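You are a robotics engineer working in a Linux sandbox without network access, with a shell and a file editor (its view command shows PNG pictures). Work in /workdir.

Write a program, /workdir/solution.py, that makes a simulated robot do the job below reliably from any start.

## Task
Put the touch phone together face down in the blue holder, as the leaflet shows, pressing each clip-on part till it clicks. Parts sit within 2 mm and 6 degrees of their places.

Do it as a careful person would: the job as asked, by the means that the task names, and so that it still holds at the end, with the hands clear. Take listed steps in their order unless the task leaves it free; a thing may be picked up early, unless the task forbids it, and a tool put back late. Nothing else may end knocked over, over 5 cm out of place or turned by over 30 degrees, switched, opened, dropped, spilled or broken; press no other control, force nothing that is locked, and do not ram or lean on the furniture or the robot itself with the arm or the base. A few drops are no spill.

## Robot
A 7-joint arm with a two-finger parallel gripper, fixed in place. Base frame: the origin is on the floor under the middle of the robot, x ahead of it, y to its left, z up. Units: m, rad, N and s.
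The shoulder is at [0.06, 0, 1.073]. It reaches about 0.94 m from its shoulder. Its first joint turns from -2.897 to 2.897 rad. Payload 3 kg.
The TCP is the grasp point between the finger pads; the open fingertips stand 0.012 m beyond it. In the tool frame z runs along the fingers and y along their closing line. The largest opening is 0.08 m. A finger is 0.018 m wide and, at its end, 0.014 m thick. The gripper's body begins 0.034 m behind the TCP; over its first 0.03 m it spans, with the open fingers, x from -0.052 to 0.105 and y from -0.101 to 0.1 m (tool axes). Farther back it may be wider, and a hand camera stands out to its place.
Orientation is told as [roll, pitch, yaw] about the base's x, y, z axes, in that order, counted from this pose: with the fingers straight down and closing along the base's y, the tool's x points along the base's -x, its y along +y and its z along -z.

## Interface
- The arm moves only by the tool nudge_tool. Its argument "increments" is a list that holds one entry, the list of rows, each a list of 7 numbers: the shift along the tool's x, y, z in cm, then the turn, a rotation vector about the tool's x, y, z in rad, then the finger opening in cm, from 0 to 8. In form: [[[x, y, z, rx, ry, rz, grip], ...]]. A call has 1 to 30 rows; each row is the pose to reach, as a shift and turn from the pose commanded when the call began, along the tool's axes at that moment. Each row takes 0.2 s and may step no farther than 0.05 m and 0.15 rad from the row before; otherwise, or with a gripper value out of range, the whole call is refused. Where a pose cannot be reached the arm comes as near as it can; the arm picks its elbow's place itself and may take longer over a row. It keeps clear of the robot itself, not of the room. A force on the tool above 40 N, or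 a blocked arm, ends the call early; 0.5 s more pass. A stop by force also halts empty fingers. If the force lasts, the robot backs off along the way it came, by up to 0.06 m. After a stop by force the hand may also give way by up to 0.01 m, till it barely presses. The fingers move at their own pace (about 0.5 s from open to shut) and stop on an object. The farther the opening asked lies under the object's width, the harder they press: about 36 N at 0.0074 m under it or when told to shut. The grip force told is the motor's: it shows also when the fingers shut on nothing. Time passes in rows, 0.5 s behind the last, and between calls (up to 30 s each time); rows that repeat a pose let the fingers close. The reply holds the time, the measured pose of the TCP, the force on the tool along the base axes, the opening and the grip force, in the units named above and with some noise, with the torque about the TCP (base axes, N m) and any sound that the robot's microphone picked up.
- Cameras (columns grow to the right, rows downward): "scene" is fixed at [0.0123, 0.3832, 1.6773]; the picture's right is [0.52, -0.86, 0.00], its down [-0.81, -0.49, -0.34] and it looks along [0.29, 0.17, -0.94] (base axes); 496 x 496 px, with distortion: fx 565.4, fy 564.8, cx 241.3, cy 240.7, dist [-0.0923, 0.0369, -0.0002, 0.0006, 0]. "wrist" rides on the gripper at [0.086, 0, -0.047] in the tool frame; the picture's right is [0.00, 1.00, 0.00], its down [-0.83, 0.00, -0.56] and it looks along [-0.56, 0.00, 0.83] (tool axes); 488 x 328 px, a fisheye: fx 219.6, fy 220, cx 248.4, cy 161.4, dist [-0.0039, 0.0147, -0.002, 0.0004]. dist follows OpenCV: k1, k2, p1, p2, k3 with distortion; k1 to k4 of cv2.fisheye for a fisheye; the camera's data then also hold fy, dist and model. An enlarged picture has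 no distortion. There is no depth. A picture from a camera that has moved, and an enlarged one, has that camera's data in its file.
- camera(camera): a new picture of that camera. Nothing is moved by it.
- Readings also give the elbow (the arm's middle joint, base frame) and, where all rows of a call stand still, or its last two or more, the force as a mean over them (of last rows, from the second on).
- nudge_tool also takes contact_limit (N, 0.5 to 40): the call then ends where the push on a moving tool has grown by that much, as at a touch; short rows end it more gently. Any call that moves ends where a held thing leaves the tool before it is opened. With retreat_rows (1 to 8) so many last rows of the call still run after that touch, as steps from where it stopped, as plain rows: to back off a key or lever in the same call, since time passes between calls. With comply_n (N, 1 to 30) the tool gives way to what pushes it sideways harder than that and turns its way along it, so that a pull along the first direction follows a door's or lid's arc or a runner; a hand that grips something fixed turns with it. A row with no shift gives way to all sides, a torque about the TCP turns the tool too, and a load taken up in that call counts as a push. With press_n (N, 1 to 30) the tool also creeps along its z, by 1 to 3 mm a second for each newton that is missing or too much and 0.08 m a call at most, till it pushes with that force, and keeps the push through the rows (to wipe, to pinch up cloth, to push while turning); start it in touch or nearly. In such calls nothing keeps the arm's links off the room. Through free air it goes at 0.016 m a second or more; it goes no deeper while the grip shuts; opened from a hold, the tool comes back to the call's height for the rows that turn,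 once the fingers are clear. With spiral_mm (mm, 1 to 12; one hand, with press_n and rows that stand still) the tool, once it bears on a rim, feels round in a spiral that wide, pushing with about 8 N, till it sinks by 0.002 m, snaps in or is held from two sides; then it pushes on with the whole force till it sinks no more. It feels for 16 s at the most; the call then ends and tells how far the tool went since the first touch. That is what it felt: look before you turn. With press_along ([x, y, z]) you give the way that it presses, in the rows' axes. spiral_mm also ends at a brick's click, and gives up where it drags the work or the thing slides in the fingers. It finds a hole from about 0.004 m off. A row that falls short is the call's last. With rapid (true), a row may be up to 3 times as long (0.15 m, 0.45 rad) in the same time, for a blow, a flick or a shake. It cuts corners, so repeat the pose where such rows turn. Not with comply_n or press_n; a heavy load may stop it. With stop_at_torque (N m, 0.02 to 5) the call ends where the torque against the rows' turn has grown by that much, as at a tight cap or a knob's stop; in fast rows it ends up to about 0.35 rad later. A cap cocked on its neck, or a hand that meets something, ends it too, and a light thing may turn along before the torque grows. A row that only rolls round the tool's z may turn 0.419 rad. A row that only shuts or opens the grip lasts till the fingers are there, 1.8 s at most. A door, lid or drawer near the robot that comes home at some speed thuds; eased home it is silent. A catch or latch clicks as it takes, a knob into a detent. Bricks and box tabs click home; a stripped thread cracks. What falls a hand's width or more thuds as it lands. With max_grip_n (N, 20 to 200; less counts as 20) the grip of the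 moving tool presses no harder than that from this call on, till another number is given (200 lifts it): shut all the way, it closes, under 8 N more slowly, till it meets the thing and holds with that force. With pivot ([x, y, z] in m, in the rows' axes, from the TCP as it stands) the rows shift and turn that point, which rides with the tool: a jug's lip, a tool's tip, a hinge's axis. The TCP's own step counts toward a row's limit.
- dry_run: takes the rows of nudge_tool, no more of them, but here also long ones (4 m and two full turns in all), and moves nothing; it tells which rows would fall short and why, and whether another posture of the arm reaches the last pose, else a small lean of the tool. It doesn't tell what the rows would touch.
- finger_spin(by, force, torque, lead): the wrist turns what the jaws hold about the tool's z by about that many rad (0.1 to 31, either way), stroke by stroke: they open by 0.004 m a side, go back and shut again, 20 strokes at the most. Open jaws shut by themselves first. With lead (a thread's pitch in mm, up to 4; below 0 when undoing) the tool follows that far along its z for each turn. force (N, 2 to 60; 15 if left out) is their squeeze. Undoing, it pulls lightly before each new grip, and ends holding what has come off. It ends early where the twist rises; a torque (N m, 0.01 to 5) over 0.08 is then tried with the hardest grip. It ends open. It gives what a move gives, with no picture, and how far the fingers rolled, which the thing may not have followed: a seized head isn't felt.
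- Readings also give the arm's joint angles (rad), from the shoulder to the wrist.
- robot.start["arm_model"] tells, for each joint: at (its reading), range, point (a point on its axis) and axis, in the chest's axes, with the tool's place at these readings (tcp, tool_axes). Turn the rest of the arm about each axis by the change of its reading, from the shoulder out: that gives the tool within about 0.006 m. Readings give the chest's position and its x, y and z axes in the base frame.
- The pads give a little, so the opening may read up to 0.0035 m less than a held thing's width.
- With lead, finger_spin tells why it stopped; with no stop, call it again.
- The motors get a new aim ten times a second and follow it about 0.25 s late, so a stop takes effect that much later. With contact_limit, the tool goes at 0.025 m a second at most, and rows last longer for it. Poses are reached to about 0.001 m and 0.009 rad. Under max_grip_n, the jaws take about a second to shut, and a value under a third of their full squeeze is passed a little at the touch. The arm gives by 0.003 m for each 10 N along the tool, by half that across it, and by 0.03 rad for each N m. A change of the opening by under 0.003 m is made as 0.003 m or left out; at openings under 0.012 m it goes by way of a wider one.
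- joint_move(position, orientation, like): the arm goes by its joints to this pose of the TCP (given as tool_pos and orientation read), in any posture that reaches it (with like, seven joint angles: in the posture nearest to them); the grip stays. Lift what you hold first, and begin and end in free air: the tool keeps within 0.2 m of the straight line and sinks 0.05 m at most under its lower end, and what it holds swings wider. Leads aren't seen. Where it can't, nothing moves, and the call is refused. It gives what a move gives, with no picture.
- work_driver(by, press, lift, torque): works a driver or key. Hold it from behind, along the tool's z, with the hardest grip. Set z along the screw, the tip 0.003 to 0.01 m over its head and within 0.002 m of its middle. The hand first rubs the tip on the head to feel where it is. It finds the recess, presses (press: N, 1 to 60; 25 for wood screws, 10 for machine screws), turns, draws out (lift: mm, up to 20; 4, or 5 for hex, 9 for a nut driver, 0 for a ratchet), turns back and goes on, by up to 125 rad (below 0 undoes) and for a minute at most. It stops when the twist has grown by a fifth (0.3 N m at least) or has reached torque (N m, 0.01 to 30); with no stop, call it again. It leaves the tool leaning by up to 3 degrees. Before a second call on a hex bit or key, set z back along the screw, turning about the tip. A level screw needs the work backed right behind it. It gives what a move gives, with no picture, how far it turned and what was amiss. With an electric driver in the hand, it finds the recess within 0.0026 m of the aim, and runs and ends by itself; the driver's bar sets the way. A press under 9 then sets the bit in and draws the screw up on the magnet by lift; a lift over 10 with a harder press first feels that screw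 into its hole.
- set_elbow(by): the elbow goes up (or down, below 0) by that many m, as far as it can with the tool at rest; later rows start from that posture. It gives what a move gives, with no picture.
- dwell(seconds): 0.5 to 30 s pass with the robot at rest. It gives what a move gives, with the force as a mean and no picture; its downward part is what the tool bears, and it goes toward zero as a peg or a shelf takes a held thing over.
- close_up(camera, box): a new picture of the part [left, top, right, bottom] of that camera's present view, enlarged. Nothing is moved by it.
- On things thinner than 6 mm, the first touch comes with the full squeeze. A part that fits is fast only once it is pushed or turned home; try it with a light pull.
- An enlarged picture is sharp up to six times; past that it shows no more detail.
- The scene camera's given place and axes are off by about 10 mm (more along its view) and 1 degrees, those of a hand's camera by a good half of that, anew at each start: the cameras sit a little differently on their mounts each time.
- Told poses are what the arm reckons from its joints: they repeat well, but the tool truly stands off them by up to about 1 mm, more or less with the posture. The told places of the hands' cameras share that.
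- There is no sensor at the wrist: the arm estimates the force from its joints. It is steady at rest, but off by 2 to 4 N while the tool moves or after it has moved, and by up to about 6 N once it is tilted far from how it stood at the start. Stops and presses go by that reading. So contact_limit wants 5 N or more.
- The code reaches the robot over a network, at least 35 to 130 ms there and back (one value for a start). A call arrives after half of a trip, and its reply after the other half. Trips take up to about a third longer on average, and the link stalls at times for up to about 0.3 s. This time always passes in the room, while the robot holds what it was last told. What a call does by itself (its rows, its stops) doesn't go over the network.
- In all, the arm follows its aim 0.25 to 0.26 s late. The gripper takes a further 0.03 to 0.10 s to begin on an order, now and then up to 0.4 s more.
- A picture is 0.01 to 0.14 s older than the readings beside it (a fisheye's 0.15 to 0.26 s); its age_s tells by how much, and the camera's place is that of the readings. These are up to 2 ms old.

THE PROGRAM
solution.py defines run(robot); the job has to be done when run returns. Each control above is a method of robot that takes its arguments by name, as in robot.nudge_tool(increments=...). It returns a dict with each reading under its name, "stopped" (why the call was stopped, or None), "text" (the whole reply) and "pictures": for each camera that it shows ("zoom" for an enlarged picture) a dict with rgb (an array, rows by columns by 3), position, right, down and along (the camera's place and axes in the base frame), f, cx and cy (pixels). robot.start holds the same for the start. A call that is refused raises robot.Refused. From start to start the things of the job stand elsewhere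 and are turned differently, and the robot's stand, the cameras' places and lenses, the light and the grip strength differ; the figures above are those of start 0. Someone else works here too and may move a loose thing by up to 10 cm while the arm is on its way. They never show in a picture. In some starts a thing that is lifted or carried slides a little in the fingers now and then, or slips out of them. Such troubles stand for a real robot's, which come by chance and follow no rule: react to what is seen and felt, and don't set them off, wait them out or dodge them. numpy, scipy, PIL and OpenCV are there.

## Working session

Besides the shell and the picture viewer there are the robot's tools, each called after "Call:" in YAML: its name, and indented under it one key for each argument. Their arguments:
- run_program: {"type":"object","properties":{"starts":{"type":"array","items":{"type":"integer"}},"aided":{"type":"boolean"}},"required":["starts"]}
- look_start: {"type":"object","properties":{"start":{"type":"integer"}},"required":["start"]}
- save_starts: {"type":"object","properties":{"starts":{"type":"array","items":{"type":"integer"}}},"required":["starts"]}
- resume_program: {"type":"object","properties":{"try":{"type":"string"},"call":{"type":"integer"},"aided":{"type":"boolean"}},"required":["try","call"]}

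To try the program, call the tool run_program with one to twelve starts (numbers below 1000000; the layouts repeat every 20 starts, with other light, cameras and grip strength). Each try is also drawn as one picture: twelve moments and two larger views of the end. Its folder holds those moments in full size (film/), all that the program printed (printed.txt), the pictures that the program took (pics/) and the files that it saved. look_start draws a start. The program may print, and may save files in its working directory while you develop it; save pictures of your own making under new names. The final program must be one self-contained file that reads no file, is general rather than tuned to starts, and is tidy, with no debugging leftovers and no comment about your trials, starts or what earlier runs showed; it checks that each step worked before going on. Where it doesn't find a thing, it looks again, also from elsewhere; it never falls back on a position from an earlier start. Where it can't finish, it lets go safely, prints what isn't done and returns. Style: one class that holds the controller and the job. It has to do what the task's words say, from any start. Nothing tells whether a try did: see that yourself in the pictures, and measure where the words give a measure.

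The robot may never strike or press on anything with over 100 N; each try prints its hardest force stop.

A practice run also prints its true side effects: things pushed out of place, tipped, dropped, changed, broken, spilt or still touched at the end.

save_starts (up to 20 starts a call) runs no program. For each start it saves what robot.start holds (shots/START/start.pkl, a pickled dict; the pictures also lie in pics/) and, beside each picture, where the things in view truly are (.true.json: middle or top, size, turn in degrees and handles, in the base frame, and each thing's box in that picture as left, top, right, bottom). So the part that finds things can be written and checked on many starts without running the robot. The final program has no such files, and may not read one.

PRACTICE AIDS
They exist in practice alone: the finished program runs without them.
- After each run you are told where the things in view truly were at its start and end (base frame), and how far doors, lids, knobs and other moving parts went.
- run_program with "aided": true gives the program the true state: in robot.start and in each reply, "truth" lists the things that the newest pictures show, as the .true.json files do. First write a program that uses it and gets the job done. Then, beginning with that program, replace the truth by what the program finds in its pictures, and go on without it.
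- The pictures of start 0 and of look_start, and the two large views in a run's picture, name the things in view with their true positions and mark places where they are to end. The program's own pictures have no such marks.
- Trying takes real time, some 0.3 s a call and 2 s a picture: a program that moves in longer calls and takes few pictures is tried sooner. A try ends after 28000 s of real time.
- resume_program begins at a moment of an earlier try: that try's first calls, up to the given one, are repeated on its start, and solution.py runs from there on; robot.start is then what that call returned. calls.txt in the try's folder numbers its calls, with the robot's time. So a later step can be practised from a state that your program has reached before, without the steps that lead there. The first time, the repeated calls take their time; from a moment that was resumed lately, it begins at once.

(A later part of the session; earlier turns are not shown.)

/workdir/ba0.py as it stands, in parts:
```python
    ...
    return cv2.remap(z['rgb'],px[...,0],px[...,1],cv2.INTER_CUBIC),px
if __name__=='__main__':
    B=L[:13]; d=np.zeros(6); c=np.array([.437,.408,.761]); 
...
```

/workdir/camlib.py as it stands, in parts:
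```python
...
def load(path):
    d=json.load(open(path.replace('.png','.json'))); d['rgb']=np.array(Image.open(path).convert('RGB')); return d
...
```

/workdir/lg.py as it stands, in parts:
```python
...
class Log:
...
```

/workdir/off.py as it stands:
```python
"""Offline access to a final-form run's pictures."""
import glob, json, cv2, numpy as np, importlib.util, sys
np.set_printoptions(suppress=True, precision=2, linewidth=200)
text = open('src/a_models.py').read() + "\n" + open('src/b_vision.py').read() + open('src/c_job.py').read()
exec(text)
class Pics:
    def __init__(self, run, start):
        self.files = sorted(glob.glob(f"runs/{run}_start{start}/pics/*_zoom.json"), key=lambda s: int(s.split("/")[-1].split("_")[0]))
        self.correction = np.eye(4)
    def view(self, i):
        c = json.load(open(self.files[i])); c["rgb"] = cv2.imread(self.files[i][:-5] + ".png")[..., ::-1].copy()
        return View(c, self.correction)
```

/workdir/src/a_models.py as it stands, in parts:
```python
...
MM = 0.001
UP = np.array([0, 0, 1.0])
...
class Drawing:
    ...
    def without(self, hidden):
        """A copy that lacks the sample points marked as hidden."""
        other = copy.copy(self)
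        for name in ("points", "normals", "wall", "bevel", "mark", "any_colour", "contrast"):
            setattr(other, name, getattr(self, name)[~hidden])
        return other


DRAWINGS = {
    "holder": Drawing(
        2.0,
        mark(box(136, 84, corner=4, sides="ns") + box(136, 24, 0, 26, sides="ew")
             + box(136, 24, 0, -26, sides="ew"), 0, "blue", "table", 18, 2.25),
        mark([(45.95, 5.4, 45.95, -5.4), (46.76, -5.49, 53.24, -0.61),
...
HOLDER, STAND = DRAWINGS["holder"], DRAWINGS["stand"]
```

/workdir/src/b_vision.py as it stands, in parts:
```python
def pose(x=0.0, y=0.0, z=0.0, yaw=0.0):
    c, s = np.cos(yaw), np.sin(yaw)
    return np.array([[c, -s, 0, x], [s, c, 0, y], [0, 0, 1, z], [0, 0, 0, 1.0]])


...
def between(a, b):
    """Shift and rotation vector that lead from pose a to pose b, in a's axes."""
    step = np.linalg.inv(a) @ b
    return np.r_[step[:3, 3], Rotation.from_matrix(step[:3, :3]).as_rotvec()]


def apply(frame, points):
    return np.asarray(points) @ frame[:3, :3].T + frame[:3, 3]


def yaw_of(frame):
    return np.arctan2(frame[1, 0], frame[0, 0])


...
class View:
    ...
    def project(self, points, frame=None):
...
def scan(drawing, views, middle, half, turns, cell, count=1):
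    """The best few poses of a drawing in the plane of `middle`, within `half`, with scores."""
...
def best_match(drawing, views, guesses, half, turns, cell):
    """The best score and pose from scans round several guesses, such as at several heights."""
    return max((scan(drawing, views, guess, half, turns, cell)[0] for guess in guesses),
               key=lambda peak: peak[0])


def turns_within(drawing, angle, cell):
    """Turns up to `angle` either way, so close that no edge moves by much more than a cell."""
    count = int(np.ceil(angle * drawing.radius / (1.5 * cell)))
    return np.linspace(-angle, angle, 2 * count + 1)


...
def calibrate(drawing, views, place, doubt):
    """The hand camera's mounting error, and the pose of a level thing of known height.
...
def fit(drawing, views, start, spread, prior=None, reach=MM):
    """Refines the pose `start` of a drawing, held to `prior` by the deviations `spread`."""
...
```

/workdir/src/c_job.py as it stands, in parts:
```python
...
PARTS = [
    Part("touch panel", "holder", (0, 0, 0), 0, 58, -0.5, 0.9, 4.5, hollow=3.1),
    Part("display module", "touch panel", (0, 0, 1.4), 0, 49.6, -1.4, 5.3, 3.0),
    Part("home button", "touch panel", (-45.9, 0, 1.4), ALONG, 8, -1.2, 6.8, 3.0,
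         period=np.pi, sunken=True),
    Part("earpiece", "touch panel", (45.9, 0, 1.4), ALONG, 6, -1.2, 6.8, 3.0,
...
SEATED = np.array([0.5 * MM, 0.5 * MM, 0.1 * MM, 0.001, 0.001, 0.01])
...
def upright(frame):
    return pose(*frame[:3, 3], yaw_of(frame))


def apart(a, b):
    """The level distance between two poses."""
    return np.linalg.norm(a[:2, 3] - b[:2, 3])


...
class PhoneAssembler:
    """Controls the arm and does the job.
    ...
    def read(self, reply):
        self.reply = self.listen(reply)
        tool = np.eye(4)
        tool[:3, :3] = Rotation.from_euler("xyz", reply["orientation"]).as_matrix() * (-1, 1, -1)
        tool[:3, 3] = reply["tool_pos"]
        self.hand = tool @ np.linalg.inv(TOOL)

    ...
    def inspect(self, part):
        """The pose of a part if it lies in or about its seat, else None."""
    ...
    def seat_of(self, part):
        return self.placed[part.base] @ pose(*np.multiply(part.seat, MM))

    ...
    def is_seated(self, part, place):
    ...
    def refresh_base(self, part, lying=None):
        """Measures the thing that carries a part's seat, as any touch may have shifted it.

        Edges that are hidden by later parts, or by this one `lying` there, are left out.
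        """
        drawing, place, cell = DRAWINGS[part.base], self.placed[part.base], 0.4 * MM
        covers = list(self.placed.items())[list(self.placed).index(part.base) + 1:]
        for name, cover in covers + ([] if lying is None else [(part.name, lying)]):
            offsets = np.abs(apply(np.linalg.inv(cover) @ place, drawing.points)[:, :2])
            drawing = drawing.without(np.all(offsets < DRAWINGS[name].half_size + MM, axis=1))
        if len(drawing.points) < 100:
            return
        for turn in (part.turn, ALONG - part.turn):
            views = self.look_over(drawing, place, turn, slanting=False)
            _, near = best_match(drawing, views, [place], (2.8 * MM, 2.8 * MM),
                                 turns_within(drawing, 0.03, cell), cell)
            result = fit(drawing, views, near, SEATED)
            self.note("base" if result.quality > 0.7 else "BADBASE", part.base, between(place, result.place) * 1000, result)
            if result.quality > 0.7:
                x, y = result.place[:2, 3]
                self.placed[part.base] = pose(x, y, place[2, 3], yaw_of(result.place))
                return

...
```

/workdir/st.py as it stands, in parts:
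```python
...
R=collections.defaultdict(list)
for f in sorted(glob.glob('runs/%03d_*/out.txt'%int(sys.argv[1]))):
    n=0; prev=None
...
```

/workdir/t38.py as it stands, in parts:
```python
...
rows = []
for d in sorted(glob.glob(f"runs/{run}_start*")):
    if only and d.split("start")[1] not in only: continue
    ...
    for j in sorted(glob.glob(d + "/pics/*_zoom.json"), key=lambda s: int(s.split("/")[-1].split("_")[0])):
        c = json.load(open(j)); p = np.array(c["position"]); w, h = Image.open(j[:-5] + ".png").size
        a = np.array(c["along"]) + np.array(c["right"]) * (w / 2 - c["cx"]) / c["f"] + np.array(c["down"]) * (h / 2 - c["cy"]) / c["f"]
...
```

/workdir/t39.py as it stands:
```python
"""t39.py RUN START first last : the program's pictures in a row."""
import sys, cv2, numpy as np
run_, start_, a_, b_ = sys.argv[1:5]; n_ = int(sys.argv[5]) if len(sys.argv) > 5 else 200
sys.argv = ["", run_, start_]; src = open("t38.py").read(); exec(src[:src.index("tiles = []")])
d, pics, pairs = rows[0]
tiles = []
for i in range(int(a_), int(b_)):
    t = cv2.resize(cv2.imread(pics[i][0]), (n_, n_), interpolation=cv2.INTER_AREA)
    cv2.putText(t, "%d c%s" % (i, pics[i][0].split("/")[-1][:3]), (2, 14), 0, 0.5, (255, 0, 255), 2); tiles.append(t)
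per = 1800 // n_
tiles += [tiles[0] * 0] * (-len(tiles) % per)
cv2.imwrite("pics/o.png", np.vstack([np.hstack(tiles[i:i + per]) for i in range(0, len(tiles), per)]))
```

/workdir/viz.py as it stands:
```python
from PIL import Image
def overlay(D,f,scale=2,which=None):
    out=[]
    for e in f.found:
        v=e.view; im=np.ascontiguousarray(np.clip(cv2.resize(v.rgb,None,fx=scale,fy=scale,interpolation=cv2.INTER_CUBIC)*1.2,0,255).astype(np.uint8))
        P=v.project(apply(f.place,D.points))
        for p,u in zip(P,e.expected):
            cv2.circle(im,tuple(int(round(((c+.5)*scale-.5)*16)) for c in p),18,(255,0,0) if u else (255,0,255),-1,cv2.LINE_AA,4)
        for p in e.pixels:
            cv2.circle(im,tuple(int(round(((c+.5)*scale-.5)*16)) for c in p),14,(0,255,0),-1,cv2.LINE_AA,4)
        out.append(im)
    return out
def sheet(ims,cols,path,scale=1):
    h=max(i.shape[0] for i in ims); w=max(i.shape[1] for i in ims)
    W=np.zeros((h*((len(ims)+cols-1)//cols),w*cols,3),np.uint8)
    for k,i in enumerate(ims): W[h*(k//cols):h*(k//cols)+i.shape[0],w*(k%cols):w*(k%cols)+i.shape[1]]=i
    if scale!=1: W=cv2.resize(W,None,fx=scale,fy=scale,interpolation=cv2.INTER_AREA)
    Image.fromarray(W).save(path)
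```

```bash
cd /workdir && cat > t40.py <<'E'
exec(open('/workdir/lg.py').read())
import re
rng=np.random.default_rng(0); names=[p.name for p in PARTS]
out=[]
for d in sorted(sum((glob.glob(f"runs/{r}_start*") for r in sys.argv[1:]),[])):
    L=Log(d[5:8]+":"+d.split("start")[1]); part=None; prev={}
    for line in open(d+"/out.txt"):
        if "=====" in line: part=PARTS[names.index(line.split("===== ")[1].strip())]
        m=re.search(r" base .* fit#(\d+)",line)
        if not m: continue
        _,_,logged,nums=L.fits[int(m.group(1))]
        k=names.index(part.name)
        placed={n:L.placed[n].copy() for n in ["holder"]+names[:k]}
        place=prev.get(part.base,logged); prev[part.base]=logged
        place=pose(*place[:2,3],placed[part.base][2,3],yaw_of(place))
        drawing=DRAWINGS[part.base]
        for name,cover in list(placed.items())[list(placed).index(part.base)+1:]:
            o=np.abs(apply(np.linalg.inv(cover)@place,drawing.points)[:,:2]); drawing=drawing.without(np.all(o<DRAWINGS[name].half_size+MM,axis=1))
        if len(drawing.points)<100: print("skip",part.name); continue
        views=L.views(nums); cell=0.4*MM
        _,near=best_match(drawing,views,[place],(2.8*MM,)*2,turns_within(drawing,0.03,cell),cell)
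        starts=[near,place]+[near@pose(x*MM,y*MM) for x,y in ((2,0),(-2,0),(0,2),(0,-2))]
        rs=[fit(drawing,views,s,SEATED) for s in starts]
        out.append((d,part.name,[(r.quality,r.weakest,between(place,r.place)[[0,1,5]]*1000) for r in rs]))
pickle.dump(out,open("/tmp/t40_%s.pkl"%sys.argv[1],"wb"))
E
export OMP_NUM_THREADS=1; (time python3 t40.py 024 031 | sort | uniq -c) 2>&1 | grep -v "^$\|user\|sys" & python3 t40.py 025 032 | sort | uniq -c; wait
python3 - <<'E'
import pickle, numpy as np, collections
np.set_printoptions(suppress=True,precision=1)
out=pickle.load(open("/tmp/t40_024.pkl","rb"))+pickle.load(open("/tmp/t40_025.pkl","rb"))
by=collections.defaultdict(list)
for d,n,rs in out:
    best=max(rs,key=lambda r:r[0]); far=[r for r in rs if np.linalg.norm(r[2][:2]-best[2][:2])>0.6]
    margin=best[0]-max([r[0] for r in far],default=0)
    by[n].append((best[0],margin,np.linalg.norm(rs[0][2][:2]-best[2][:2]),np.linalg.norm(rs[1][2][:2]-best[2][:2]),np.linalg.norm(best[2][:2])))
for n,v in by.items():
    v=np.array(v); print("%-15s n=%d qmin %.2f margin min %.2f | scan wrong %d, prev wrong %d | max shift %.1f"%(n,len(v),v[:,0].min(),v[:,1].min(),(v[:,2]>0.4).sum(),(v[:,3]>0.4).sum(),v[:,4].max()))
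E
```

```text
real	0m49.298s
touch panel     n=40 qmin 0.93 margin min 0.26 | scan wrong 0, prev wrong 0 | max shift 0.1
display module  n=40 qmin 0.88 margin min 0.14 | scan wrong 0, prev wrong 0 | max shift 0.0
home button     n=40 qmin 0.91 margin min 0.05 | scan wrong 0, prev wrong 0 | max shift 0.8
earpiece        n=40 qmin 0.99 margin min 0.03 | scan wrong 0, prev wrong 0 | max shift 0.7
main board      n=38 qmin 1.00 margin min 0.00 | scan wrong 1, prev wrong 0 | max shift 1.0
camera          n=37 qmin 0.85 margin min 0.21 | scan wrong 0, prev wrong 0 | max shift 0.0
shield can      n=36 qmin 0.86 margin min 0.22 | scan wrong 0, prev wrong 0 | max shift 0.9
inner frame     n=35 qmin 0.99 margin min 0.00 | scan wrong 0, prev wrong 0 | max shift 1.0
coin motor      n=35 qmin 0.94 margin min 0.16 | scan wrong 0, prev wrong 2 | max shift 2.1
ringer          n=35 qmin 0.95 margin min 0.17 | scan wrong 0, prev wrong 1 | max shift 1.7
memory card     n=35 qmin 0.91 margin min 0.06 | scan wrong 0, prev wrong 0 | max shift 1.3
sim card        n=35 qmin 0.95 margin min 0.08 | scan wrong 0, prev wrong 0 | max shift 0.7
battery         n=35 qmin 0.94 margin min 0.04 | scan wrong 0, prev wrong 0 | max shift 0.8
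back cover      n=35 qmin 0.88 margin min 0.01 | scan wrong 0, prev wrong 1 | max shift 1.2
```

```bash
cd /workdir && python3 - <<'E'
import pickle, numpy as np, collections
np.set_printoptions(suppress=True,precision=1)
out=pickle.load(open("/tmp/t40_024.pkl","rb"))+pickle.load(open("/tmp/t40_025.pkl","rb"))
for d,n,rs in out:
    best=max(rs,key=lambda r:r[0]); far=[r for r in rs if np.linalg.norm(r[2][:2]-best[2][:2])>0.6]
    margin=best[0]-max([r[0] for r in far],default=0)
    if margin<0.045 or np.linalg.norm(best[2][:2])>1.4: print(d[5:8],d[14:],n," ".join("%.2f/%.1f%s"%(r[0],r[1],r[2][:2]) for r in rs))
E
```

```text
024 12 main board 1.00/1.0[0.  0.2] 1.00/1.0[0.  0.2] 0.96/1.0[3.  0.2] 0.87/0.9[-2.3  0.2] 0.75/0.8[-0.   1.9] 0.62/0.6[-0.1 -2.4]
024 13 main board 1.00/1.0[ 0.2 -0. ] 1.00/1.0[ 0.2 -0. ] 0.96/1.0[ 2.3 -0. ] 0.89/0.9[-1.7 -0. ] 0.73/0.7[0.2 1.7] 0.61/0.6[ 0.2 -2.7]
024 14 main board 1.00/1.0[-0.1 -0.1] 1.00/1.0[-0.1 -0.1] 0.97/1.0[ 1.9 -0. ] 0.90/0.9[-2.3 -0.1] 0.71/0.7[-0.1  1.7] 0.60/0.6[-0.1 -2.6]
024 14 inner frame 1.00/1.0[ 0.  -0.8] 1.00/1.0[ 0.  -0.7] 0.96/1.0[ 2.1 -0.8] 0.92/0.9[-1.6 -0.8] 0.67/0.7[-0.   0.9] 0.61/0.6[-0.1 -2.6]
024 14 back cover 0.88/0.2[-0.1  0. ] 0.88/0.2[-0.1  0. ] 0.84/0.1[2.1 0. ] 0.80/0.1[-1.6  0. ] 0.61/0.1[-0.2  2.6] 0.55/0.1[-0.2 -1.9]
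024 15 main board 1.00/1.0[0.3 0.1] 1.00/1.0[0.3 0.1] 0.97/1.0[1.4 0.1] 0.84/0.8[-2.   0.1] 0.69/0.7[0.2 1.8] 0.71/0.7[ 0.3 -2.6]
024 15 inner frame 1.00/1.0[-0.1  0.8] 1.00/1.0[-0.1  0.8] 0.98/1.0[1.  0.8] 0.92/0.9[-1.8  0.8] 0.74/0.7[-0.1  2.5] 0.69/0.7[-0.1 -0.9]
024 15 battery 0.96/0.5[-0.1  0.6] 0.96/0.5[-0.1  0.6] 0.86/0.4[2.1 0.6] 0.92/0.7[-1.9  0.6] 0.45/0.2[-0.1  2.5] 0.54/0.0[-0.2 -1.4]
024 15 back cover 0.94/0.5[-0.4 -0.7] 0.94/0.5[-0.4 -0.6] 0.90/0.5[ 1.9 -0.7] 0.82/0.5[-2.1 -0.7] 0.58/0.3[-0.4  1.2] 0.55/0.0[-0.4 -2.6]
024 16 inner frame 1.00/1.0[-0.1 -0. ] 1.00/1.0[-0.1 -0. ] 0.97/1.0[ 0.9 -0. ] 0.92/0.9[-1.7 -0. ] 0.69/0.7[-0.1  1.7] 0.68/0.7[-0.1 -1.8]
024 17 inner frame 1.00/1.0[ 0.4 -0.5] 1.00/1.0[ 0.4 -0.5] 0.97/1.0[ 2.6 -0.5] 0.88/0.9[-2.1 -0.5] 0.69/0.7[0.4 1.2] 0.63/0.6[ 0.4 -2.3]
024 20 main board 1.00/1.0[ 0.2 -0. ] 1.00/1.0[ 0.2 -0. ] 0.97/1.0[ 2.9 -0. ] 0.93/0.9[-1.4 -0. ] 0.69/0.7[0.2 1.7] 0.68/0.7[ 0.2 -2.7]
024 43 main board 1.00/1.0[0.1 0. ] 1.00/1.0[0.1 0. ] 0.96/1.0[3.1 0. ] 0.91/0.9[-1.5  0. ] 0.67/0.7[0.1 1.7] 0.61/0.6[ 0.  -2.7]
024 7 back cover 0.94/0.5[0.4 0.1] 0.94/0.5[0.3 0.1] 0.91/0.5[2.4 0.1] 0.93/0.5[-1.3  0.1] 0.42/0.0[0.3 2.2] 0.54/0.0[ 0.3 -1.8]
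024 8 main board 1.00/1.0[0.1 0.3] 1.00/1.0[0.1 0.3] 0.99/1.0[3.4 0.3] 0.97/1.0[-0.7  0.3] 0.62/0.6[0.1 2. ] 0.69/0.7[ 0.2 -2.4]
024 8 inner frame 1.00/1.0[-0.8  0.2] 1.00/1.0[-0.7  0.2] 0.99/1.0[1.  0.2] 0.89/0.9[-2.9  0.2] 0.62/0.6[-0.7  2. ] 0.60/0.6[-0.7 -1.5]
031 33 main board 1.00/1.0[0.1 0.1] 1.00/1.0[0.1 0.1] 0.97/1.0[2.1 0.1] 0.98/1.0[-1.3  0.1] 0.65/0.7[0.1 1.8] 0.61/0.6[ 0.1 -2.4]
031 33 inner frame 1.00/1.0[-0.4 -0.3] 1.00/1.0[-0.4 -0.3] 0.97/1.0[ 2.4 -0.3] 0.92/0.9[-1.9 -0.3] 0.66/0.7[-0.4  1.4] 0.63/0.6[-0.4 -2. ]
031 37 main board 1.00/1.0[0.1 0.2] 1.00/1.0[0.1 0.2] 0.96/1.0[2.1 0.2] 0.98/1.0[-1.3  0.2] 0.67/0.7[0.  1.9] 0.63/0.6[ 0.  -2.4]
031 37 inner frame 1.00/1.0[ 0.1 -0.5] 1.00/1.0[ 0.1 -0.5] 0.97/1.0[ 2.1 -0.5] 0.90/0.9[-1.4 -0.5] 0.67/0.7[0.2 1.3] 0.63/0.6[ 0.2 -2.3]
031 39 earpiece 1.00/1.0[-0.1  0.1] 1.00/1.0[-0.1  0.1] 0.81/0.6[1.7 0.1] 0.81/0.7[-2.   0.1] 0.63/0.6[-0.1  2. ] 0.97/0.9[-0.1 -1.6]
031 39 main board 1.00/1.0[-0.1  1. ] 1.00/1.0[-0.1  0.9] 1.00/1.0[1.6 1. ] 0.93/0.9[-2.3  1. ] 0.69/0.7[-0.1  3.1] 0.68/0.7[-0.1 -2. ]
031 39 inner frame 1.00/1.0[-0.3 -0.4] 1.00/1.0[-0.3 -0.4] 1.00/1.0[ 1.4 -0.4] 0.95/0.9[-2.1 -0.4] 0.70/0.7[-0.1  1.4] 0.62/0.6[-0.1 -2.2]
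031 40 main board 1.00/1.0[0.2 0.1] 1.00/1.0[0.2 0.1] 0.97/1.0[2.2 0.1] 0.94/0.9[-1.5  0.1] 0.72/0.7[0.3 1.9] 0.63/0.6[ 0.3 -2.6]
031 41 main board 1.00/1.0[ 0.1 -0. ] 1.00/1.0[ 0.1 -0. ] 1.00/1.0[ 1.8 -0. ] 0.88/0.9[-2.3 -0. ] 0.61/0.6[0.2 1.7] 0.55/0.6[ 0.2 -2.6]
031 42 main board 1.00/1.0[0.2 0.1] 1.00/1.0[0.2 0.1] 0.97/1.0[3.2 0.1] 0.90/0.9[-1.7  0.1] 0.68/0.7[0.1 2.1] 0.61/0.6[ 0.1 -2.5]
031 44 main board 1.00/1.0[-0.3  0.2] 1.00/1.0[-0.3  0.2] 0.97/1.0[2.5 0.2] 0.92/0.9[-2.4  0.2] 0.73/0.7[-0.3  2.8] 0.65/0.6[-0.4 -2.4]
031 44 inner frame 1.00/1.0[ 0.6 -0.7] 1.00/1.0[ 0.6 -0.7] 0.97/1.0[ 2.5 -0.7] 0.98/1.0[-0.8 -0.7] 0.68/0.7[0.6 1. ] 0.67/0.7[ 0.6 -2.4]
025 22 inner frame 1.00/1.0[ 0.1 -0.4] 1.00/1.0[ 0.1 -0.4] 0.97/1.0[ 2.1 -0.4] 0.88/0.9[-2.3 -0.4] 0.68/0.7[0.1 1.3] 0.64/0.6[ 0.1 -2.3]
025 23 inner frame 1.00/1.0[0.2 0.1] 1.00/1.0[0.2 0.1] 0.97/1.0[2.3 0.1] 0.91/0.9[-1.4  0.1] 0.71/0.7[0.2 1.9] 0.62/0.6[ 0.2 -1.7]
025 25 main board 1.00/1.0[0.  0.6] 1.00/1.0[0.  0.6] 0.98/1.0[1.4 0.6] 0.93/0.9[-1.7  0.6] 0.65/0.7[0.2 2.4] 0.57/0.6[ 0.1 -1.9]
025 25 inner frame 1.00/1.0[-0.3 -0.9] 1.00/1.0[-0.3 -0.8] 0.98/1.0[ 1.1 -0.9] 0.93/0.9[-2.5 -0.9] 0.65/0.7[-0.2  0.9] 0.49/0.5[-0.1 -2.9]
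025 28 main board 1.00/1.0[ 0.2 -0.2] 1.00/1.0[ 0.2 -0.2] 0.97/1.0[ 3.1 -0.2] 0.91/0.9[-1.7 -0.2] 0.76/0.8[0.1 1.6] 0.72/0.7[ 0.2 -3. ]
025 30 inner frame 1.00/1.0[0.4 0. ] 1.00/1.0[0.4 0. ] 0.96/1.0[3.3 0. ] 0.90/0.9[-1.3  0. ] 0.68/0.7[0.3 1.7] 0.69/0.7[ 0.3 -1.7]
025 31 main board 1.00/1.0[ 0.1 -0.2] 1.00/1.0[ 0.1 -0.2] 0.97/1.0[ 3.1 -0.2] 0.90/0.9[-1.6 -0.2] 0.69/0.7[0.  1.5] 0.66/0.7[ 0.  -2.9]
025 35 main board 1.00/1.0[0.2 0.4] 1.00/1.0[0.2 0.4] 0.97/1.0[3.  0.4] 0.91/0.9[-2.1  0.4] 0.67/0.7[0.1 2.1] 0.71/0.7[ 0.1 -2.2]
025 35 inner frame 1.00/1.0[-0.4  0.7] 1.00/1.0[-0.4  0.7] 0.97/1.0[2.6 0.7] 0.92/0.9[-2.2  0.7] 0.69/0.7[-0.4  2.5] 0.67/0.7[-0.5 -1. ]
025 35 coin motor 0.98/0.8[-0.1 -2.1] 0.60/0.4[0. 0.] 0.76/0.2[ 1.7 -2.1] 0.74/0.2[-2.  -2.1] 0.59/0.4[-0.  0.] 0.53/0.4[-0. -4.]
032 10 main board 1.00/1.0[0.1 0.3] 1.00/1.0[0.1 0.3] 0.97/1.0[3.1 0.3] 0.90/0.9[-1.6  0.3] 0.66/0.7[0.1 2.1] 0.59/0.6[ 0.1 -2.2]
032 10 inner frame 1.00/1.0[ 0.6 -0.4] 1.00/1.0[ 0.5 -0.4] 0.97/1.0[ 2.5 -0.4] 0.90/0.9[-1.2 -0.4] 0.70/0.7[0.5 1.4] 0.60/0.6[ 0.5 -2.2]
032 2 main board 1.00/1.0[0.  0.3] 1.00/1.0[0.  0.3] 0.97/1.0[3.  0.3] 0.90/0.9[-1.6  0.3] 0.64/0.6[0.1 2.1] 0.58/0.6[-0.  -1.4]
032 2 inner frame 1.00/1.0[-0.   0.3] 1.00/1.0[-0.   0.3] 0.96/1.0[3.1 0.3] 0.91/0.9[-1.7  0.3] 0.70/0.7[-0.   2.1] 0.60/0.6[-0.1 -1.4]
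032 2 coin motor 1.00/1.0[-0.  -1.7] 0.52/0.3[-0.1  0.5] 0.73/0.0[ 2.  -1.7] 0.77/0.4[-1.9 -1.7] 0.52/0.3[-0.1  0.5] 0.61/0.3[-0.1 -3.6]
032 2 ringer 0.99/0.9[ 0.4 -1.7] 0.53/0.3[0.3 0.5] 0.71/0.0[ 2.4 -1.7] 0.78/0.4[-1.6 -1.7] 0.53/0.4[0.3 0.5] 0.58/0.3[ 0.3 -3.6]
032 2 back cover 0.95/0.6[ 0.1 -0.6] 0.95/0.6[ 0.1 -0.6] 0.92/0.5[ 2.  -0.6] 0.84/0.4[-1.7 -0.6] 0.51/0.2[0.1 1.2] 0.56/0.2[ 0.1 -2.6]
032 26 main board 0.98/1.0[ 0.5 -0.2] 1.00/1.0[ 0.  -0.2] 0.97/1.0[ 1.6 -0.2] 0.90/0.9[-1.3 -0.2] 0.70/0.7[0.6 1.5] 0.60/0.6[ 0.5 -2.9]
032 41 main board 1.00/1.0[0.1 0.1] 1.00/1.0[0.  0.1] 1.00/1.0[1.8 0.1] 0.98/1.0[-0.9  0.1] 0.62/0.6[0.2 1.9] 0.55/0.6[ 0.2 -2.5]
032 41 inner frame 1.00/1.0[-0.2 -0.2] 1.00/1.0[-0.2 -0.2] 0.99/1.0[ 1.5 -0.2] 0.99/1.0[-1.2 -0.2] 0.60/0.6[-0.1  1.5] 0.57/0.6[-0.1 -2. ]
032 41 back cover 0.96/0.7[ 0.2 -0.3] 0.96/0.7[ 0.2 -0.3] 0.94/0.6[ 1.6 -0.3] 0.91/0.5[-0.9 -0.3] 0.56/0.5[0.2 1.6] 0.66/0.5[ 0.2 -2.2]
032 42 main board 1.00/1.0[-0.5 -0.2] 1.00/1.0[-0.4 -0.2] 0.86/0.9[ 0.2 -0.2] 0.96/1.0[-3.5 -0.2] 0.69/0.7[-0.4  1.6] 0.64/0.6[-0.4 -2.8]
032 42 inner frame 1.00/1.0[-0.1  0.1] 1.00/1.0[-0.1  0.1] 0.97/1.0[0.9 0.1] 0.90/0.9[-1.8  0.1] 0.68/0.7[-0.1  1.8] 0.63/0.6[-0.1 -1.6]
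032 46 back cover 0.94/0.5[-0.3  0.2] 0.94/0.5[-0.2  0.2] 0.90/0.4[2.1 0.1] 0.84/0.5[-2.5  0.1] 0.55/0.1[-0.3  1.9] 0.60/0.1[-0.3 -1.9]
032 48 main board 1.00/1.0[ 0.1 -0. ] 1.00/1.0[ 0.1 -0. ] 0.97/1.0[ 2.9 -0. ] 0.86/0.9[-2.4 -0. ] 0.71/0.7[0.1 1.7] 0.59/0.6[ 0.1 -2.1]
032 48 inner frame 1.00/1.0[-0.1 -0.3] 1.00/1.0[-0.1 -0.3] 0.96/1.0[ 0.8 -0.3] 0.89/0.9[-1.7 -0.3] 0.70/0.7[-0.2  1.4] 0.64/0.6[-0.2 -2. ]
032 49 main board 1.00/1.0[0.2 0.1] 1.00/1.0[0.2 0.1] 0.97/1.0[3.2 0.1] 0.84/0.8[-2.2  0.1] 0.71/0.7[0.2 1.8] 0.60/0.6[ 0.1 -2.5]
032 49 inner frame 1.00/1.0[0.  0.4] 1.00/1.0[0.  0.4] 0.97/1.0[3.  0.4] 0.91/0.9[-1.7  0.4] 0.70/0.7[-0.1  2.1] 0.62/0.6[ 0.  -1.3]
```

```bash
cd /workdir && python3 - <<'E'
s=open('src/c_job.py').read()
old=s[s.index('        """Measures the thing that carries a part'):s.index("        covers = list(")]
new='''        """Measures the thing that carries a part's seat, as any touch may have shifted it.

        Edges that are hidden by later parts, or by this one `lying` there, are left out. A rim
        can be mistaken for the edge beside it, so a fit near the holder's middle is preferred.
        """
        drawing, place, cell = DRAWINGS[part.base], self.placed[part.base], 0.4 * MM
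        middle = pose(*self.placed["holder"][:2, 3], place[2, 3], yaw_of(place))
'''
s=s.replace(old,new)
s=s.replace("""            result = fit(drawing, views, near, SEATED)
""","""            result = max((fit(drawing, views, start, SEATED) for start in (place, middle, near)),
                         key=lambda found: found.quality - 0.03 * apart(found.place, middle) / MM)
""")
open('src/c_job.py','w').write(s)
E
cat > t41.py <<'E'
exec(open('/workdir/lg.py').read())
import re
rng=np.random.default_rng(0); names=[p.name for p in PARTS]
errs=[]
for d in sorted(sum((glob.glob(f"runs/{r}_start*") for r in sys.argv[1:]),[])):
    L=Log(d[5:8]+":"+d.split("start")[1]); part=None; prev={}
    job=PhoneAssembler.__new__(PhoneAssembler)
    for line in open(d+"/out.txt"):
        if "=====" in line: part=PARTS[names.index(line.split("===== ")[1].strip())]
        m=re.search(r" base .* fit#(\d+)",line)
        if not m or part.base=="holder": continue
        _,_,logged,nums=L.fits[int(m.group(1))]
        k=names.index(part.name); views=L.views(nums); job.look_over=lambda *a,**k:views
        got=[]
        for shift in (np.zeros(2),rng.choice([-1,1],2)*rng.uniform(0.5,1.3,2)):
            job.placed={n:L.placed[n].copy() for n in ["holder"]+names[:k]}
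            job.placed[part.base]=pose(*logged[:2,3],job.placed[part.base][2,3],yaw_of(logged))@pose(*shift*MM)
            job.refresh_base(part); got.append(job.placed[part.base])
        e=[apart(g,logged)*1000 for g in got]; errs.append(e+[apart(got[0],L.placed["holder"])*1000])
        if max(e)>0.5: print(d[5:8],d[14:],part.name,*[between(L.placed["holder"],g)[:2]*1000 for g in [logged]+got])
errs=np.array(errs); print(len(errs),np.percentile(errs,[50,99,100],axis=0).T)
E
export OMP_NUM_THREADS=1; python3 t41.py 024 031 > /tmp/a.txt & python3 t41.py 025 032; wait; cat /tmp/a.txt
cat > t42.py <<'E'
exec(open('/workdir/off.py').read())
p=Pics("039",119)
holder=pose(0.457,0.697,0.758,np.radians(-45))
corr,res=calibrate(HOLDER,[p.view(i) for i in range(1,11)],holder,0.012)
p.correction=corr; holder=upright(res.place)
job=PhoneAssembler.__new__(PhoneAssembler); job.placed={"holder":holder,"touch panel":holder.copy()}
for k in (1,2): job.placed[PARTS[k].name]=job.seat_of(PARTS[k])
part=PARTS[3]; lying=None
for base,ins in ((58,65),(67,69),(71,73),(75,77),(79,81),(83,81)):
    job.look_over=lambda *a,**k:[p.view(base),p.view(base+1)]
    job.refresh_base(part,lying)
    job.look_over=lambda *a,**k:[p.view(ins),p.view(ins+1)]
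    lying=job.inspect(part); print(base,between(holder,job.placed["touch panel"])[:2]*1000,between(job.seat_of(part),lying)[:3]*1000,job.is_seated(part,lying))
E
python3 t42.py
```

```text
025 23 back cover [0.81 0.04] [-0.37  0.04] [-0.37  0.04]
025 35 coin motor [0.09 1.38] [ 0.  -0.7] [ 0.  -0.7]
025 35 back cover [-0.21  0.4 ] [-0.07 -0.56] [-0.07 -0.56]
032 2 coin motor [-0.36  1.06] [-0.35 -0.63] [-0.35 -0.63]
032 2 ringer [-0.1   1.54] [ 0.01 -0.62] [ 0.01 -0.62]
231 [[0.01 1.54 2.17]
 [0.01 1.54 2.17]
 [0.45 0.99 1.02]]
024 17 inner frame [-0.61 -0.62] [ 0.21 -0.62] [ 0.22 -0.62]
031 39 earpiece [-0.19 -0.8 ] [-0.22 -0.13] [-0.22 -0.13]
245 [[0.01 0.41 0.82]
 [0.01 0.4  0.83]
 [0.5  0.99 1.03]]
58 [ 0.48 -0.5 ] [-1.56  0.26  0.09] False
67 [ 0.53 -0.62] [ 0.41 -0.97 -0.06] True
71 [0.32 0.13] [ 0.66 -0.78  0.11] True
75 [0.44 0.18] [ 0.46 -0.7   0.41] True
79 [0.39 0.29] [ 0.59 -0.67 -0.02] True
83 [0.43 0.14] [ 0.55 -0.54  0.02] True
```

```bash
cd /workdir; cat > t43.py <<'E'
"""t43.py size RUN:START:a:b ... : picture strips"""
import sys, cv2, numpy as np, glob
n=int(sys.argv[1]); per=1900//n; rows=[]
for spec in sys.argv[2:]:
    run,start,a,b=spec.split(":")
    files=sorted(glob.glob(f"runs/{run}_start{start}/pics/*_zoom.png"),key=lambda s:int(s.split("/")[-1].split("_")[0]))
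    tiles=[]
    for i in range(int(a),min(int(b),len(files))):
        t=cv2.resize(cv2.imread(files[i]),(n,n),interpolation=cv2.INTER_AREA)
        cv2.putText(t,("%s: "%start if i==int(a) else "")+str(i),(2,12),0,0.45,(255,0,255),2); tiles.append(t)
    tiles+=[tiles[0]*0]*(-len(tiles)%per); rows+=[np.hstack(tiles[i:i+per]) for i in range(0,len(tiles),per)]
cv2.imwrite("pics/o.png",np.vstack(rows))
E
python3 - <<'E'
import sys
sys.argv=["","039"]; src=open("/workdir/t38.py").read(); exec(src[:src.index("tiles = []")])
for d,pics,pairs in rows: print(d[-3:],len(pics),pairs[:1],list(map(int,np.diff(pairs))))
E
python3 t43.py 135 038:101:77:105 038:108:72:100 038:103:27:55 038:105:107:121 038:108:150:164
```

```text
110 160 [24] [3, 8, 9, 9, 12, 3, 14, 8, 7, 3, 8, 8, 8, 8, 8, 13]
111 175 [12] [13, 3, 12, 15, 9, 12, 3, 14, 8, 7, 3, 9, 9, 9, 8, 8, 13]
112 172 [24] [3, 13, 16, 10, 12, 3, 14, 8, 7, 3, 8, 8, 8, 8, 8, 12]
113 164 [13] [14, 3, 8, 9, 9, 12, 3, 14, 9, 8, 3, 8, 8, 8, 8, 8, 12]
114 186 [24] [3, 12, 15, 9, 12, 3, 26, 8, 7, 3, 8, 4, 8, 8, 8, 8, 13]
115 160 [12] [13, 3, 8, 9, 9, 12, 3, 14, 8, 7, 3, 8, 8, 8, 8, 8, 12]
116 154 [24] [3, 8, 9, 9, 13, 3, 15, 8, 7, 3, 8, 8, 8, 8, 8, 7]
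117 161 [24] [3, 9, 9, 9, 12, 3, 15, 8, 7, 3, 8, 8, 8, 8, 8, 12]
118 174 [25] [3, 13, 15, 9, 13, 3, 14, 8, 7, 3, 9, 8, 8, 8, 8, 13]
119 196 [12] [13, 3, 15, 15, 9, 4, 4, 4, 4, 21, 3, 19, 8, 7, 3, 8, 8, 8, 8, 8, 7]
```

View /workdir/pics/o.png

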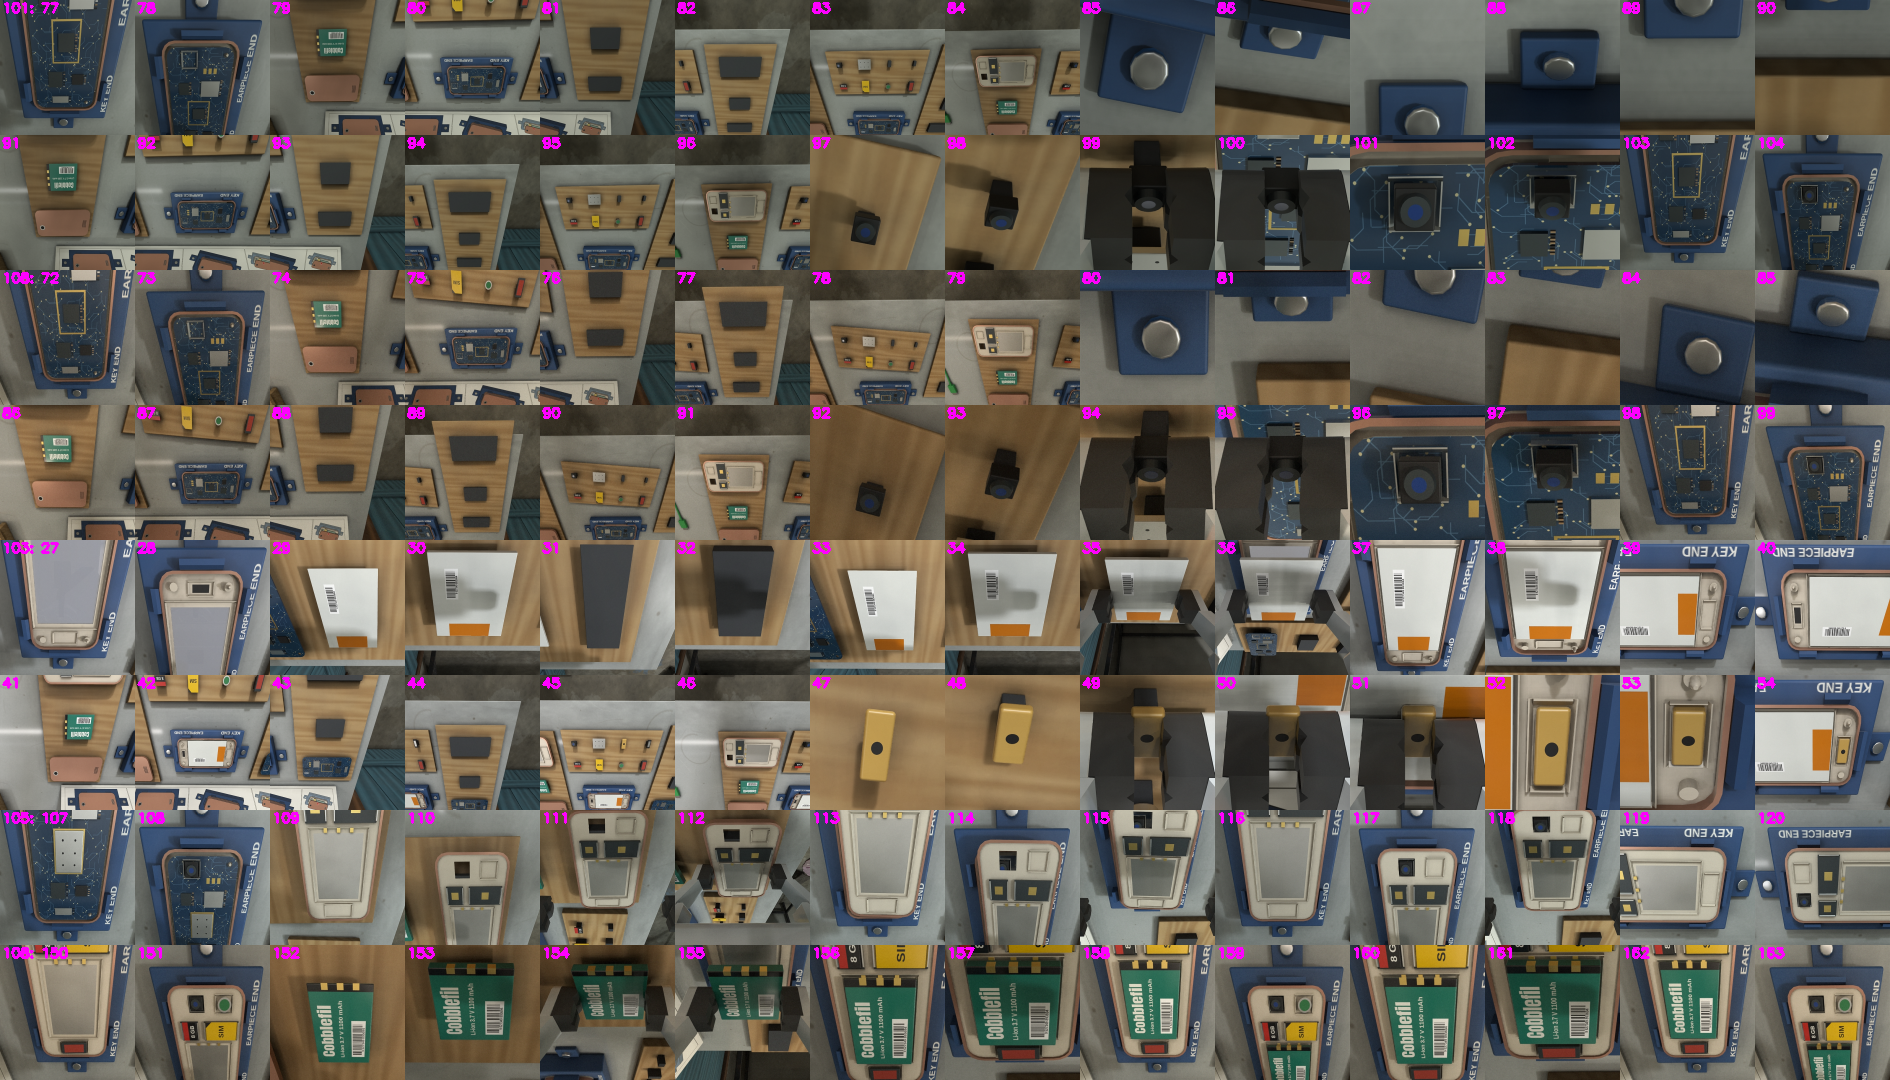

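```bash
cd /workdir && cat > t44.py <<'E'
"""Search margins in the first survey of final-form runs."""
exec(open('/workdir/off.py').read())
import pickle, os
def setup(run,start):
    p=Pics(run,start); f=f"/tmp/cal_{run}_{start}.pkl"
    if not os.path.exists(f):
        def spot(i):
            v=p.view(i); h,w=v.rgb.shape[:2]; a=v.told[:3,:3]@((w/2-v.lens["cx"])/v.lens["f"],(h/2-v.lens["cy"])/v.lens["f"],1)
            return v.told[:3,3]+a*(0.758-v.told[2,3])/a[2]
        yaw=np.radians(-90 if start%20 in (1,17) else -45)
        _,holder=best_match(HOLDER,[p.view(0)],[pose(*spot(0),yaw)],(0.05,0.05),turns_within(HOLDER,0.05,MM),MM)
        corr,res=calibrate(HOLDER,[p.view(i) for i in range(1,11)],holder,0.012); assert res.quality>0.65
        z=[json.load(open(j))["position"] for j in p.files]
        high=[i for i in range(12,len(z)) if z[i][2]>0.955 and (i+1==len(z) or np.linalg.norm(np.subtract(z[i],z[i+1]))>0.01)]
        pickle.dump((corr,upright(res.place),[high[k:k+6] for k in range(0,len(high),6)]),open(f,"wb"))
    p.correction,p.holder,p.surveys=pickle.load(open(f,"rb")); return p
def overview(p,k):
    rows=(-0.01,(0.2,0.01,-0.18)),(-0.14,(-0.18,0.01,0.2))
    return list(zip([p.holder@pose(x,y,-2*MM) for y,xs in rows for x in xs],[p.view(i) for i in p.surveys[k]]))
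if __name__=="__main__":
    run=sys.argv[1]; out=[]
    for d in sorted(glob.glob(f"runs/{run}_start*")):
        p=setup(run,int(d.split("start")[1]))
        for k,parts in ((0,PARTS[:5]),(-1,PARTS[5:])):
            ov=overview(p,k)
            for part in parts:
                D=part.drawing; cell=(1.5 if D.large else 0.8)*MM
                peaks=sorted([pk for s,v in ov for pk in scan(D,[v],s,(0.115,0.1),turns_within(D,0.2,cell),cell,2)],key=lambda a:-a[0])
                out.append((d[-3:],part.name,[(s,between(p.holder,q)[:2]*1000) for s,q in peaks]))
    pickle.dump(out,open(f"/tmp/t44_{run}.pkl","wb"))
E
export OMP_NUM_THREADS=1; python3 t44.py 038 & python3 t44.py 039; wait; cat > t45.py <<'E'
import pickle, numpy as np, collections
out=pickle.load(open("/tmp/t44_038.pkl","rb"))+pickle.load(open("/tmp/t44_039.pkl","rb"))
nominal={"touch panel":(-178,-131),"display module":(-178,-47),"main board":(-178,33),"earpiece":(-72,-149),"home button":(-24,-149),"shield can":(24,-149),"camera":(72,-149),"ringer":(-72,-105),"coin motor":(-24,-105),"sim card":(24,-105),"memory card":(72,-105),"inner frame":(195,-140),"battery":(195,-57),"back cover":(195,25)}
by=collections.defaultdict(list)
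for d,n,peaks in out:
    peaks=[(s,q) for s,q in peaks if q[1]<80]
    true=next(((s,q) for s,q in peaks if np.linalg.norm(q-nominal[n])<45),(0,np.zeros(2)))
    false=[(s,q) for s,q in peaks if np.linalg.norm(q-true[1])>12]
    off=[(s,q) for s,q in false if abs(q[0])>100 or abs(q[1])>55]
    by[n].append((true[0],true[0]-false[0][0],true[0]-off[0][0]))
for n,v in by.items():
    v=np.array(v); print("%-15s true min %.2f med %.2f | margin min %.2f med %.2f | off holder min %.2f med %.2f"%(n,*[f(v[:,k]) for k in range(3) for f in (np.min,np.median)]))
E
python3 t45.py
```

```text
touch panel     true min 0.71 med 0.78 | margin min 0.18 med 0.23 | off holder min 0.18 med 0.23
display module  true min 0.81 med 0.85 | margin min 0.32 med 0.38 | off holder min 0.32 med 0.38
home button     true min 0.55 med 0.59 | margin min 0.09 med 0.13 | off holder min 0.09 med 0.13
earpiece        true min 0.59 med 0.66 | margin min 0.09 med 0.16 | off holder min 0.09 med 0.16
main board      true min 0.58 med 0.62 | margin min 0.29 med 0.33 | off holder min 0.29 med 0.33
camera          true min 0.00 med 0.61 | margin min -0.47 med 0.12 | off holder min -0.33 med 0.27
shield can      true min 0.00 med 0.70 | margin min -0.37 med 0.30 | off holder min -0.37 med 0.30
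inner frame     true min 0.33 med 0.77 | margin min -0.04 med 0.41 | off holder min -0.04 med 0.41
coin motor      true min 0.00 med 0.69 | margin min -0.41 med 0.15 | off holder min -0.27 med 0.15
ringer          true min 0.31 med 0.53 | margin min 0.00 med 0.20 | off holder min 0.00 med 0.21
memory card     true min 0.38 med 0.57 | margin min -0.07 med 0.16 | off holder min -0.06 med 0.16
sim card        true min 0.00 med 0.61 | margin min -0.30 med 0.24 | off holder min -0.28 med 0.24
battery         true min 0.00 med 0.63 | margin min -0.29 med 0.33 | off holder min -0.29 med 0.33
back cover      true min 0.00 med 0.64 | margin min -0.43 med 0.20 | off holder min -0.43 med 0.20
```

```bash
cd /workdir && cat >> t45.py <<'E'
for d,n,peaks in out:
    peaks=[(s,q) for s,q in peaks if q[1]<80]
    true=next(((s,q) for s,q in peaks if np.linalg.norm(q-nominal[n])<45),(0,np.zeros(2)))
    if true[0]<0.47 or true[0]<peaks[0][0]: print(d,n,"%.2f"%true[0],true[1].round(),"|"," ".join("%.2f%s"%(s,q.round()) for s,q in peaks[:3]))
E
python3 t45.py | tail -n +15; python3 - <<'E'
import pickle,glob
for f in sorted(glob.glob("/tmp/cal_*")): print(f[-7:-4],[s[0] for s in pickle.load(open(f,"rb"))[2]],end="; ")
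E
```

```text
101 camera 0.42 [  79. -161.] | 0.50[-76.   2.] 0.47[80.  2.] 0.47[97.  2.]
101 coin motor 0.53 [ -16. -118.] | 0.60[251.  26.] 0.53[ -16. -118.] 0.33[207. -76.]
107 camera 0.38 [  85. -143.] | 0.51[-77.   3.] 0.50[-93.  -6.] 0.48[79.  3.]
107 shield can 0.00 [0. 0.] | 0.37[ 244. -204.] 0.37[ 165. -219.] 0.37[-105. -204.]
107 inner frame 0.33 [ 174. -101.] | 0.37[-111.  -91.] 0.36[  8. -76.] 0.36[ 16. -86.]
107 coin motor 0.00 [0. 0.] | 0.41[46. 12.] 0.27[ 144. -207.] 0.27[   2. -207.]
107 ringer 0.31 [-84. -69.] | 0.31[-84. -69.] 0.31[114. -86.] 0.29[ -92. -141.]
107 memory card 0.38 [  86. -141.] | 0.45[-48.  42.] 0.44[-213. -202.] 0.42[35. 42.]
107 sim card 0.00 [0. 0.] | 0.30[53. 23.] 0.29[-74. -27.] 0.28[ 164. -185.]
107 battery 0.00 [0. 0.] | 0.29[104. -31.] 0.29[-11. -44.] 0.28[106. -64.]
107 back cover 0.00 [0. 0.] | 0.44[-1.  3.] 0.43[-10. -85.] 0.40[ 35. -89.]
108 camera 0.00 [0. 0.] | 0.47[-78.   2.] 0.45[-72.   3.] 0.44[90.  3.]
114 camera 0.27 [  90. -120.] | 0.46[-71.   3.] 0.45[-77.   2.] 0.44[97.  3.]
119 camera 0.43 [  72. -149.] | 0.45[-77.  -1.] 0.45[-92.  -7.] 0.44[-93. -13.]
100 [14, 73]; 101 [14, 79, 91]; 102 [13, 71]; 103 [13, 41, 82]; 104 [15, 72]; 105 [14, 43, 87]; 106 [13, 71]; 107 [13, 71, 159, 168]; 108 [15, 74, 86]; 109 [14, 43, 83]; 110 [13, 70]; 111 [14, 42, 81]; 112 [13, 42, 83]; 113 [15, 73]; 114 [13, 41, 80, 92]; 115 [14, 71]; 116 [13, 71]; 117 [13, 71]; 118 [13, 43, 83]; 119 [14, 45, 88, 109]; 
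```

```bash
cd /workdir && cat > t46.py <<'E'
from t44 import *
tiles=[]; where={}
for run in ("038","039"):
    for d in sorted(glob.glob(f"runs/{run}_start*")):
        st=int(d.split("start")[1]); p=setup(run,st); k=max(i for i,s in enumerate(p.surveys) if 60<s[0]<90 and (i==0 or p.surveys[i-1][0]<60))
        s,v=overview(p,k)[4]; D=DRAWINGS["camera"]; B=D.without(D.mark>0)
        sc,q=scan(B,[v],p.holder@pose(0.08,-0.155,-0.002),(0.025,0.022),turns_within(B,0.2,0.0008),0.0008)[0]
        where[st]=(run,k,q)
        c=v.project(apply(q,0.005*UP)).astype(int); t=cv2.resize(v.lens["rgb"][c[1]-20:c[1]+20,c[0]-20:c[0]+20,::-1],(180,180),interpolation=cv2.INTER_CUBIC)
        cv2.putText(t,"%d %.2f"%(st,sc),(2,12),0,0.45,(255,0,255),2); tiles.append(t)
pickle.dump(where,open("/tmp/where.pkl","wb"))
files=Pics("038",107).files
low=[cv2.resize(cv2.imread(f[:-5]+".png"),(150,150),interpolation=cv2.INTER_AREA) for f in files[155:179]]
cv2.imwrite("pics/o.png",np.vstack([np.hstack(tiles[:10]),np.hstack(tiles[10:]),np.hstack(low[:12]),np.hstack(low[12:])]))
E
python3 t46.py
```

```text
(no output)
```

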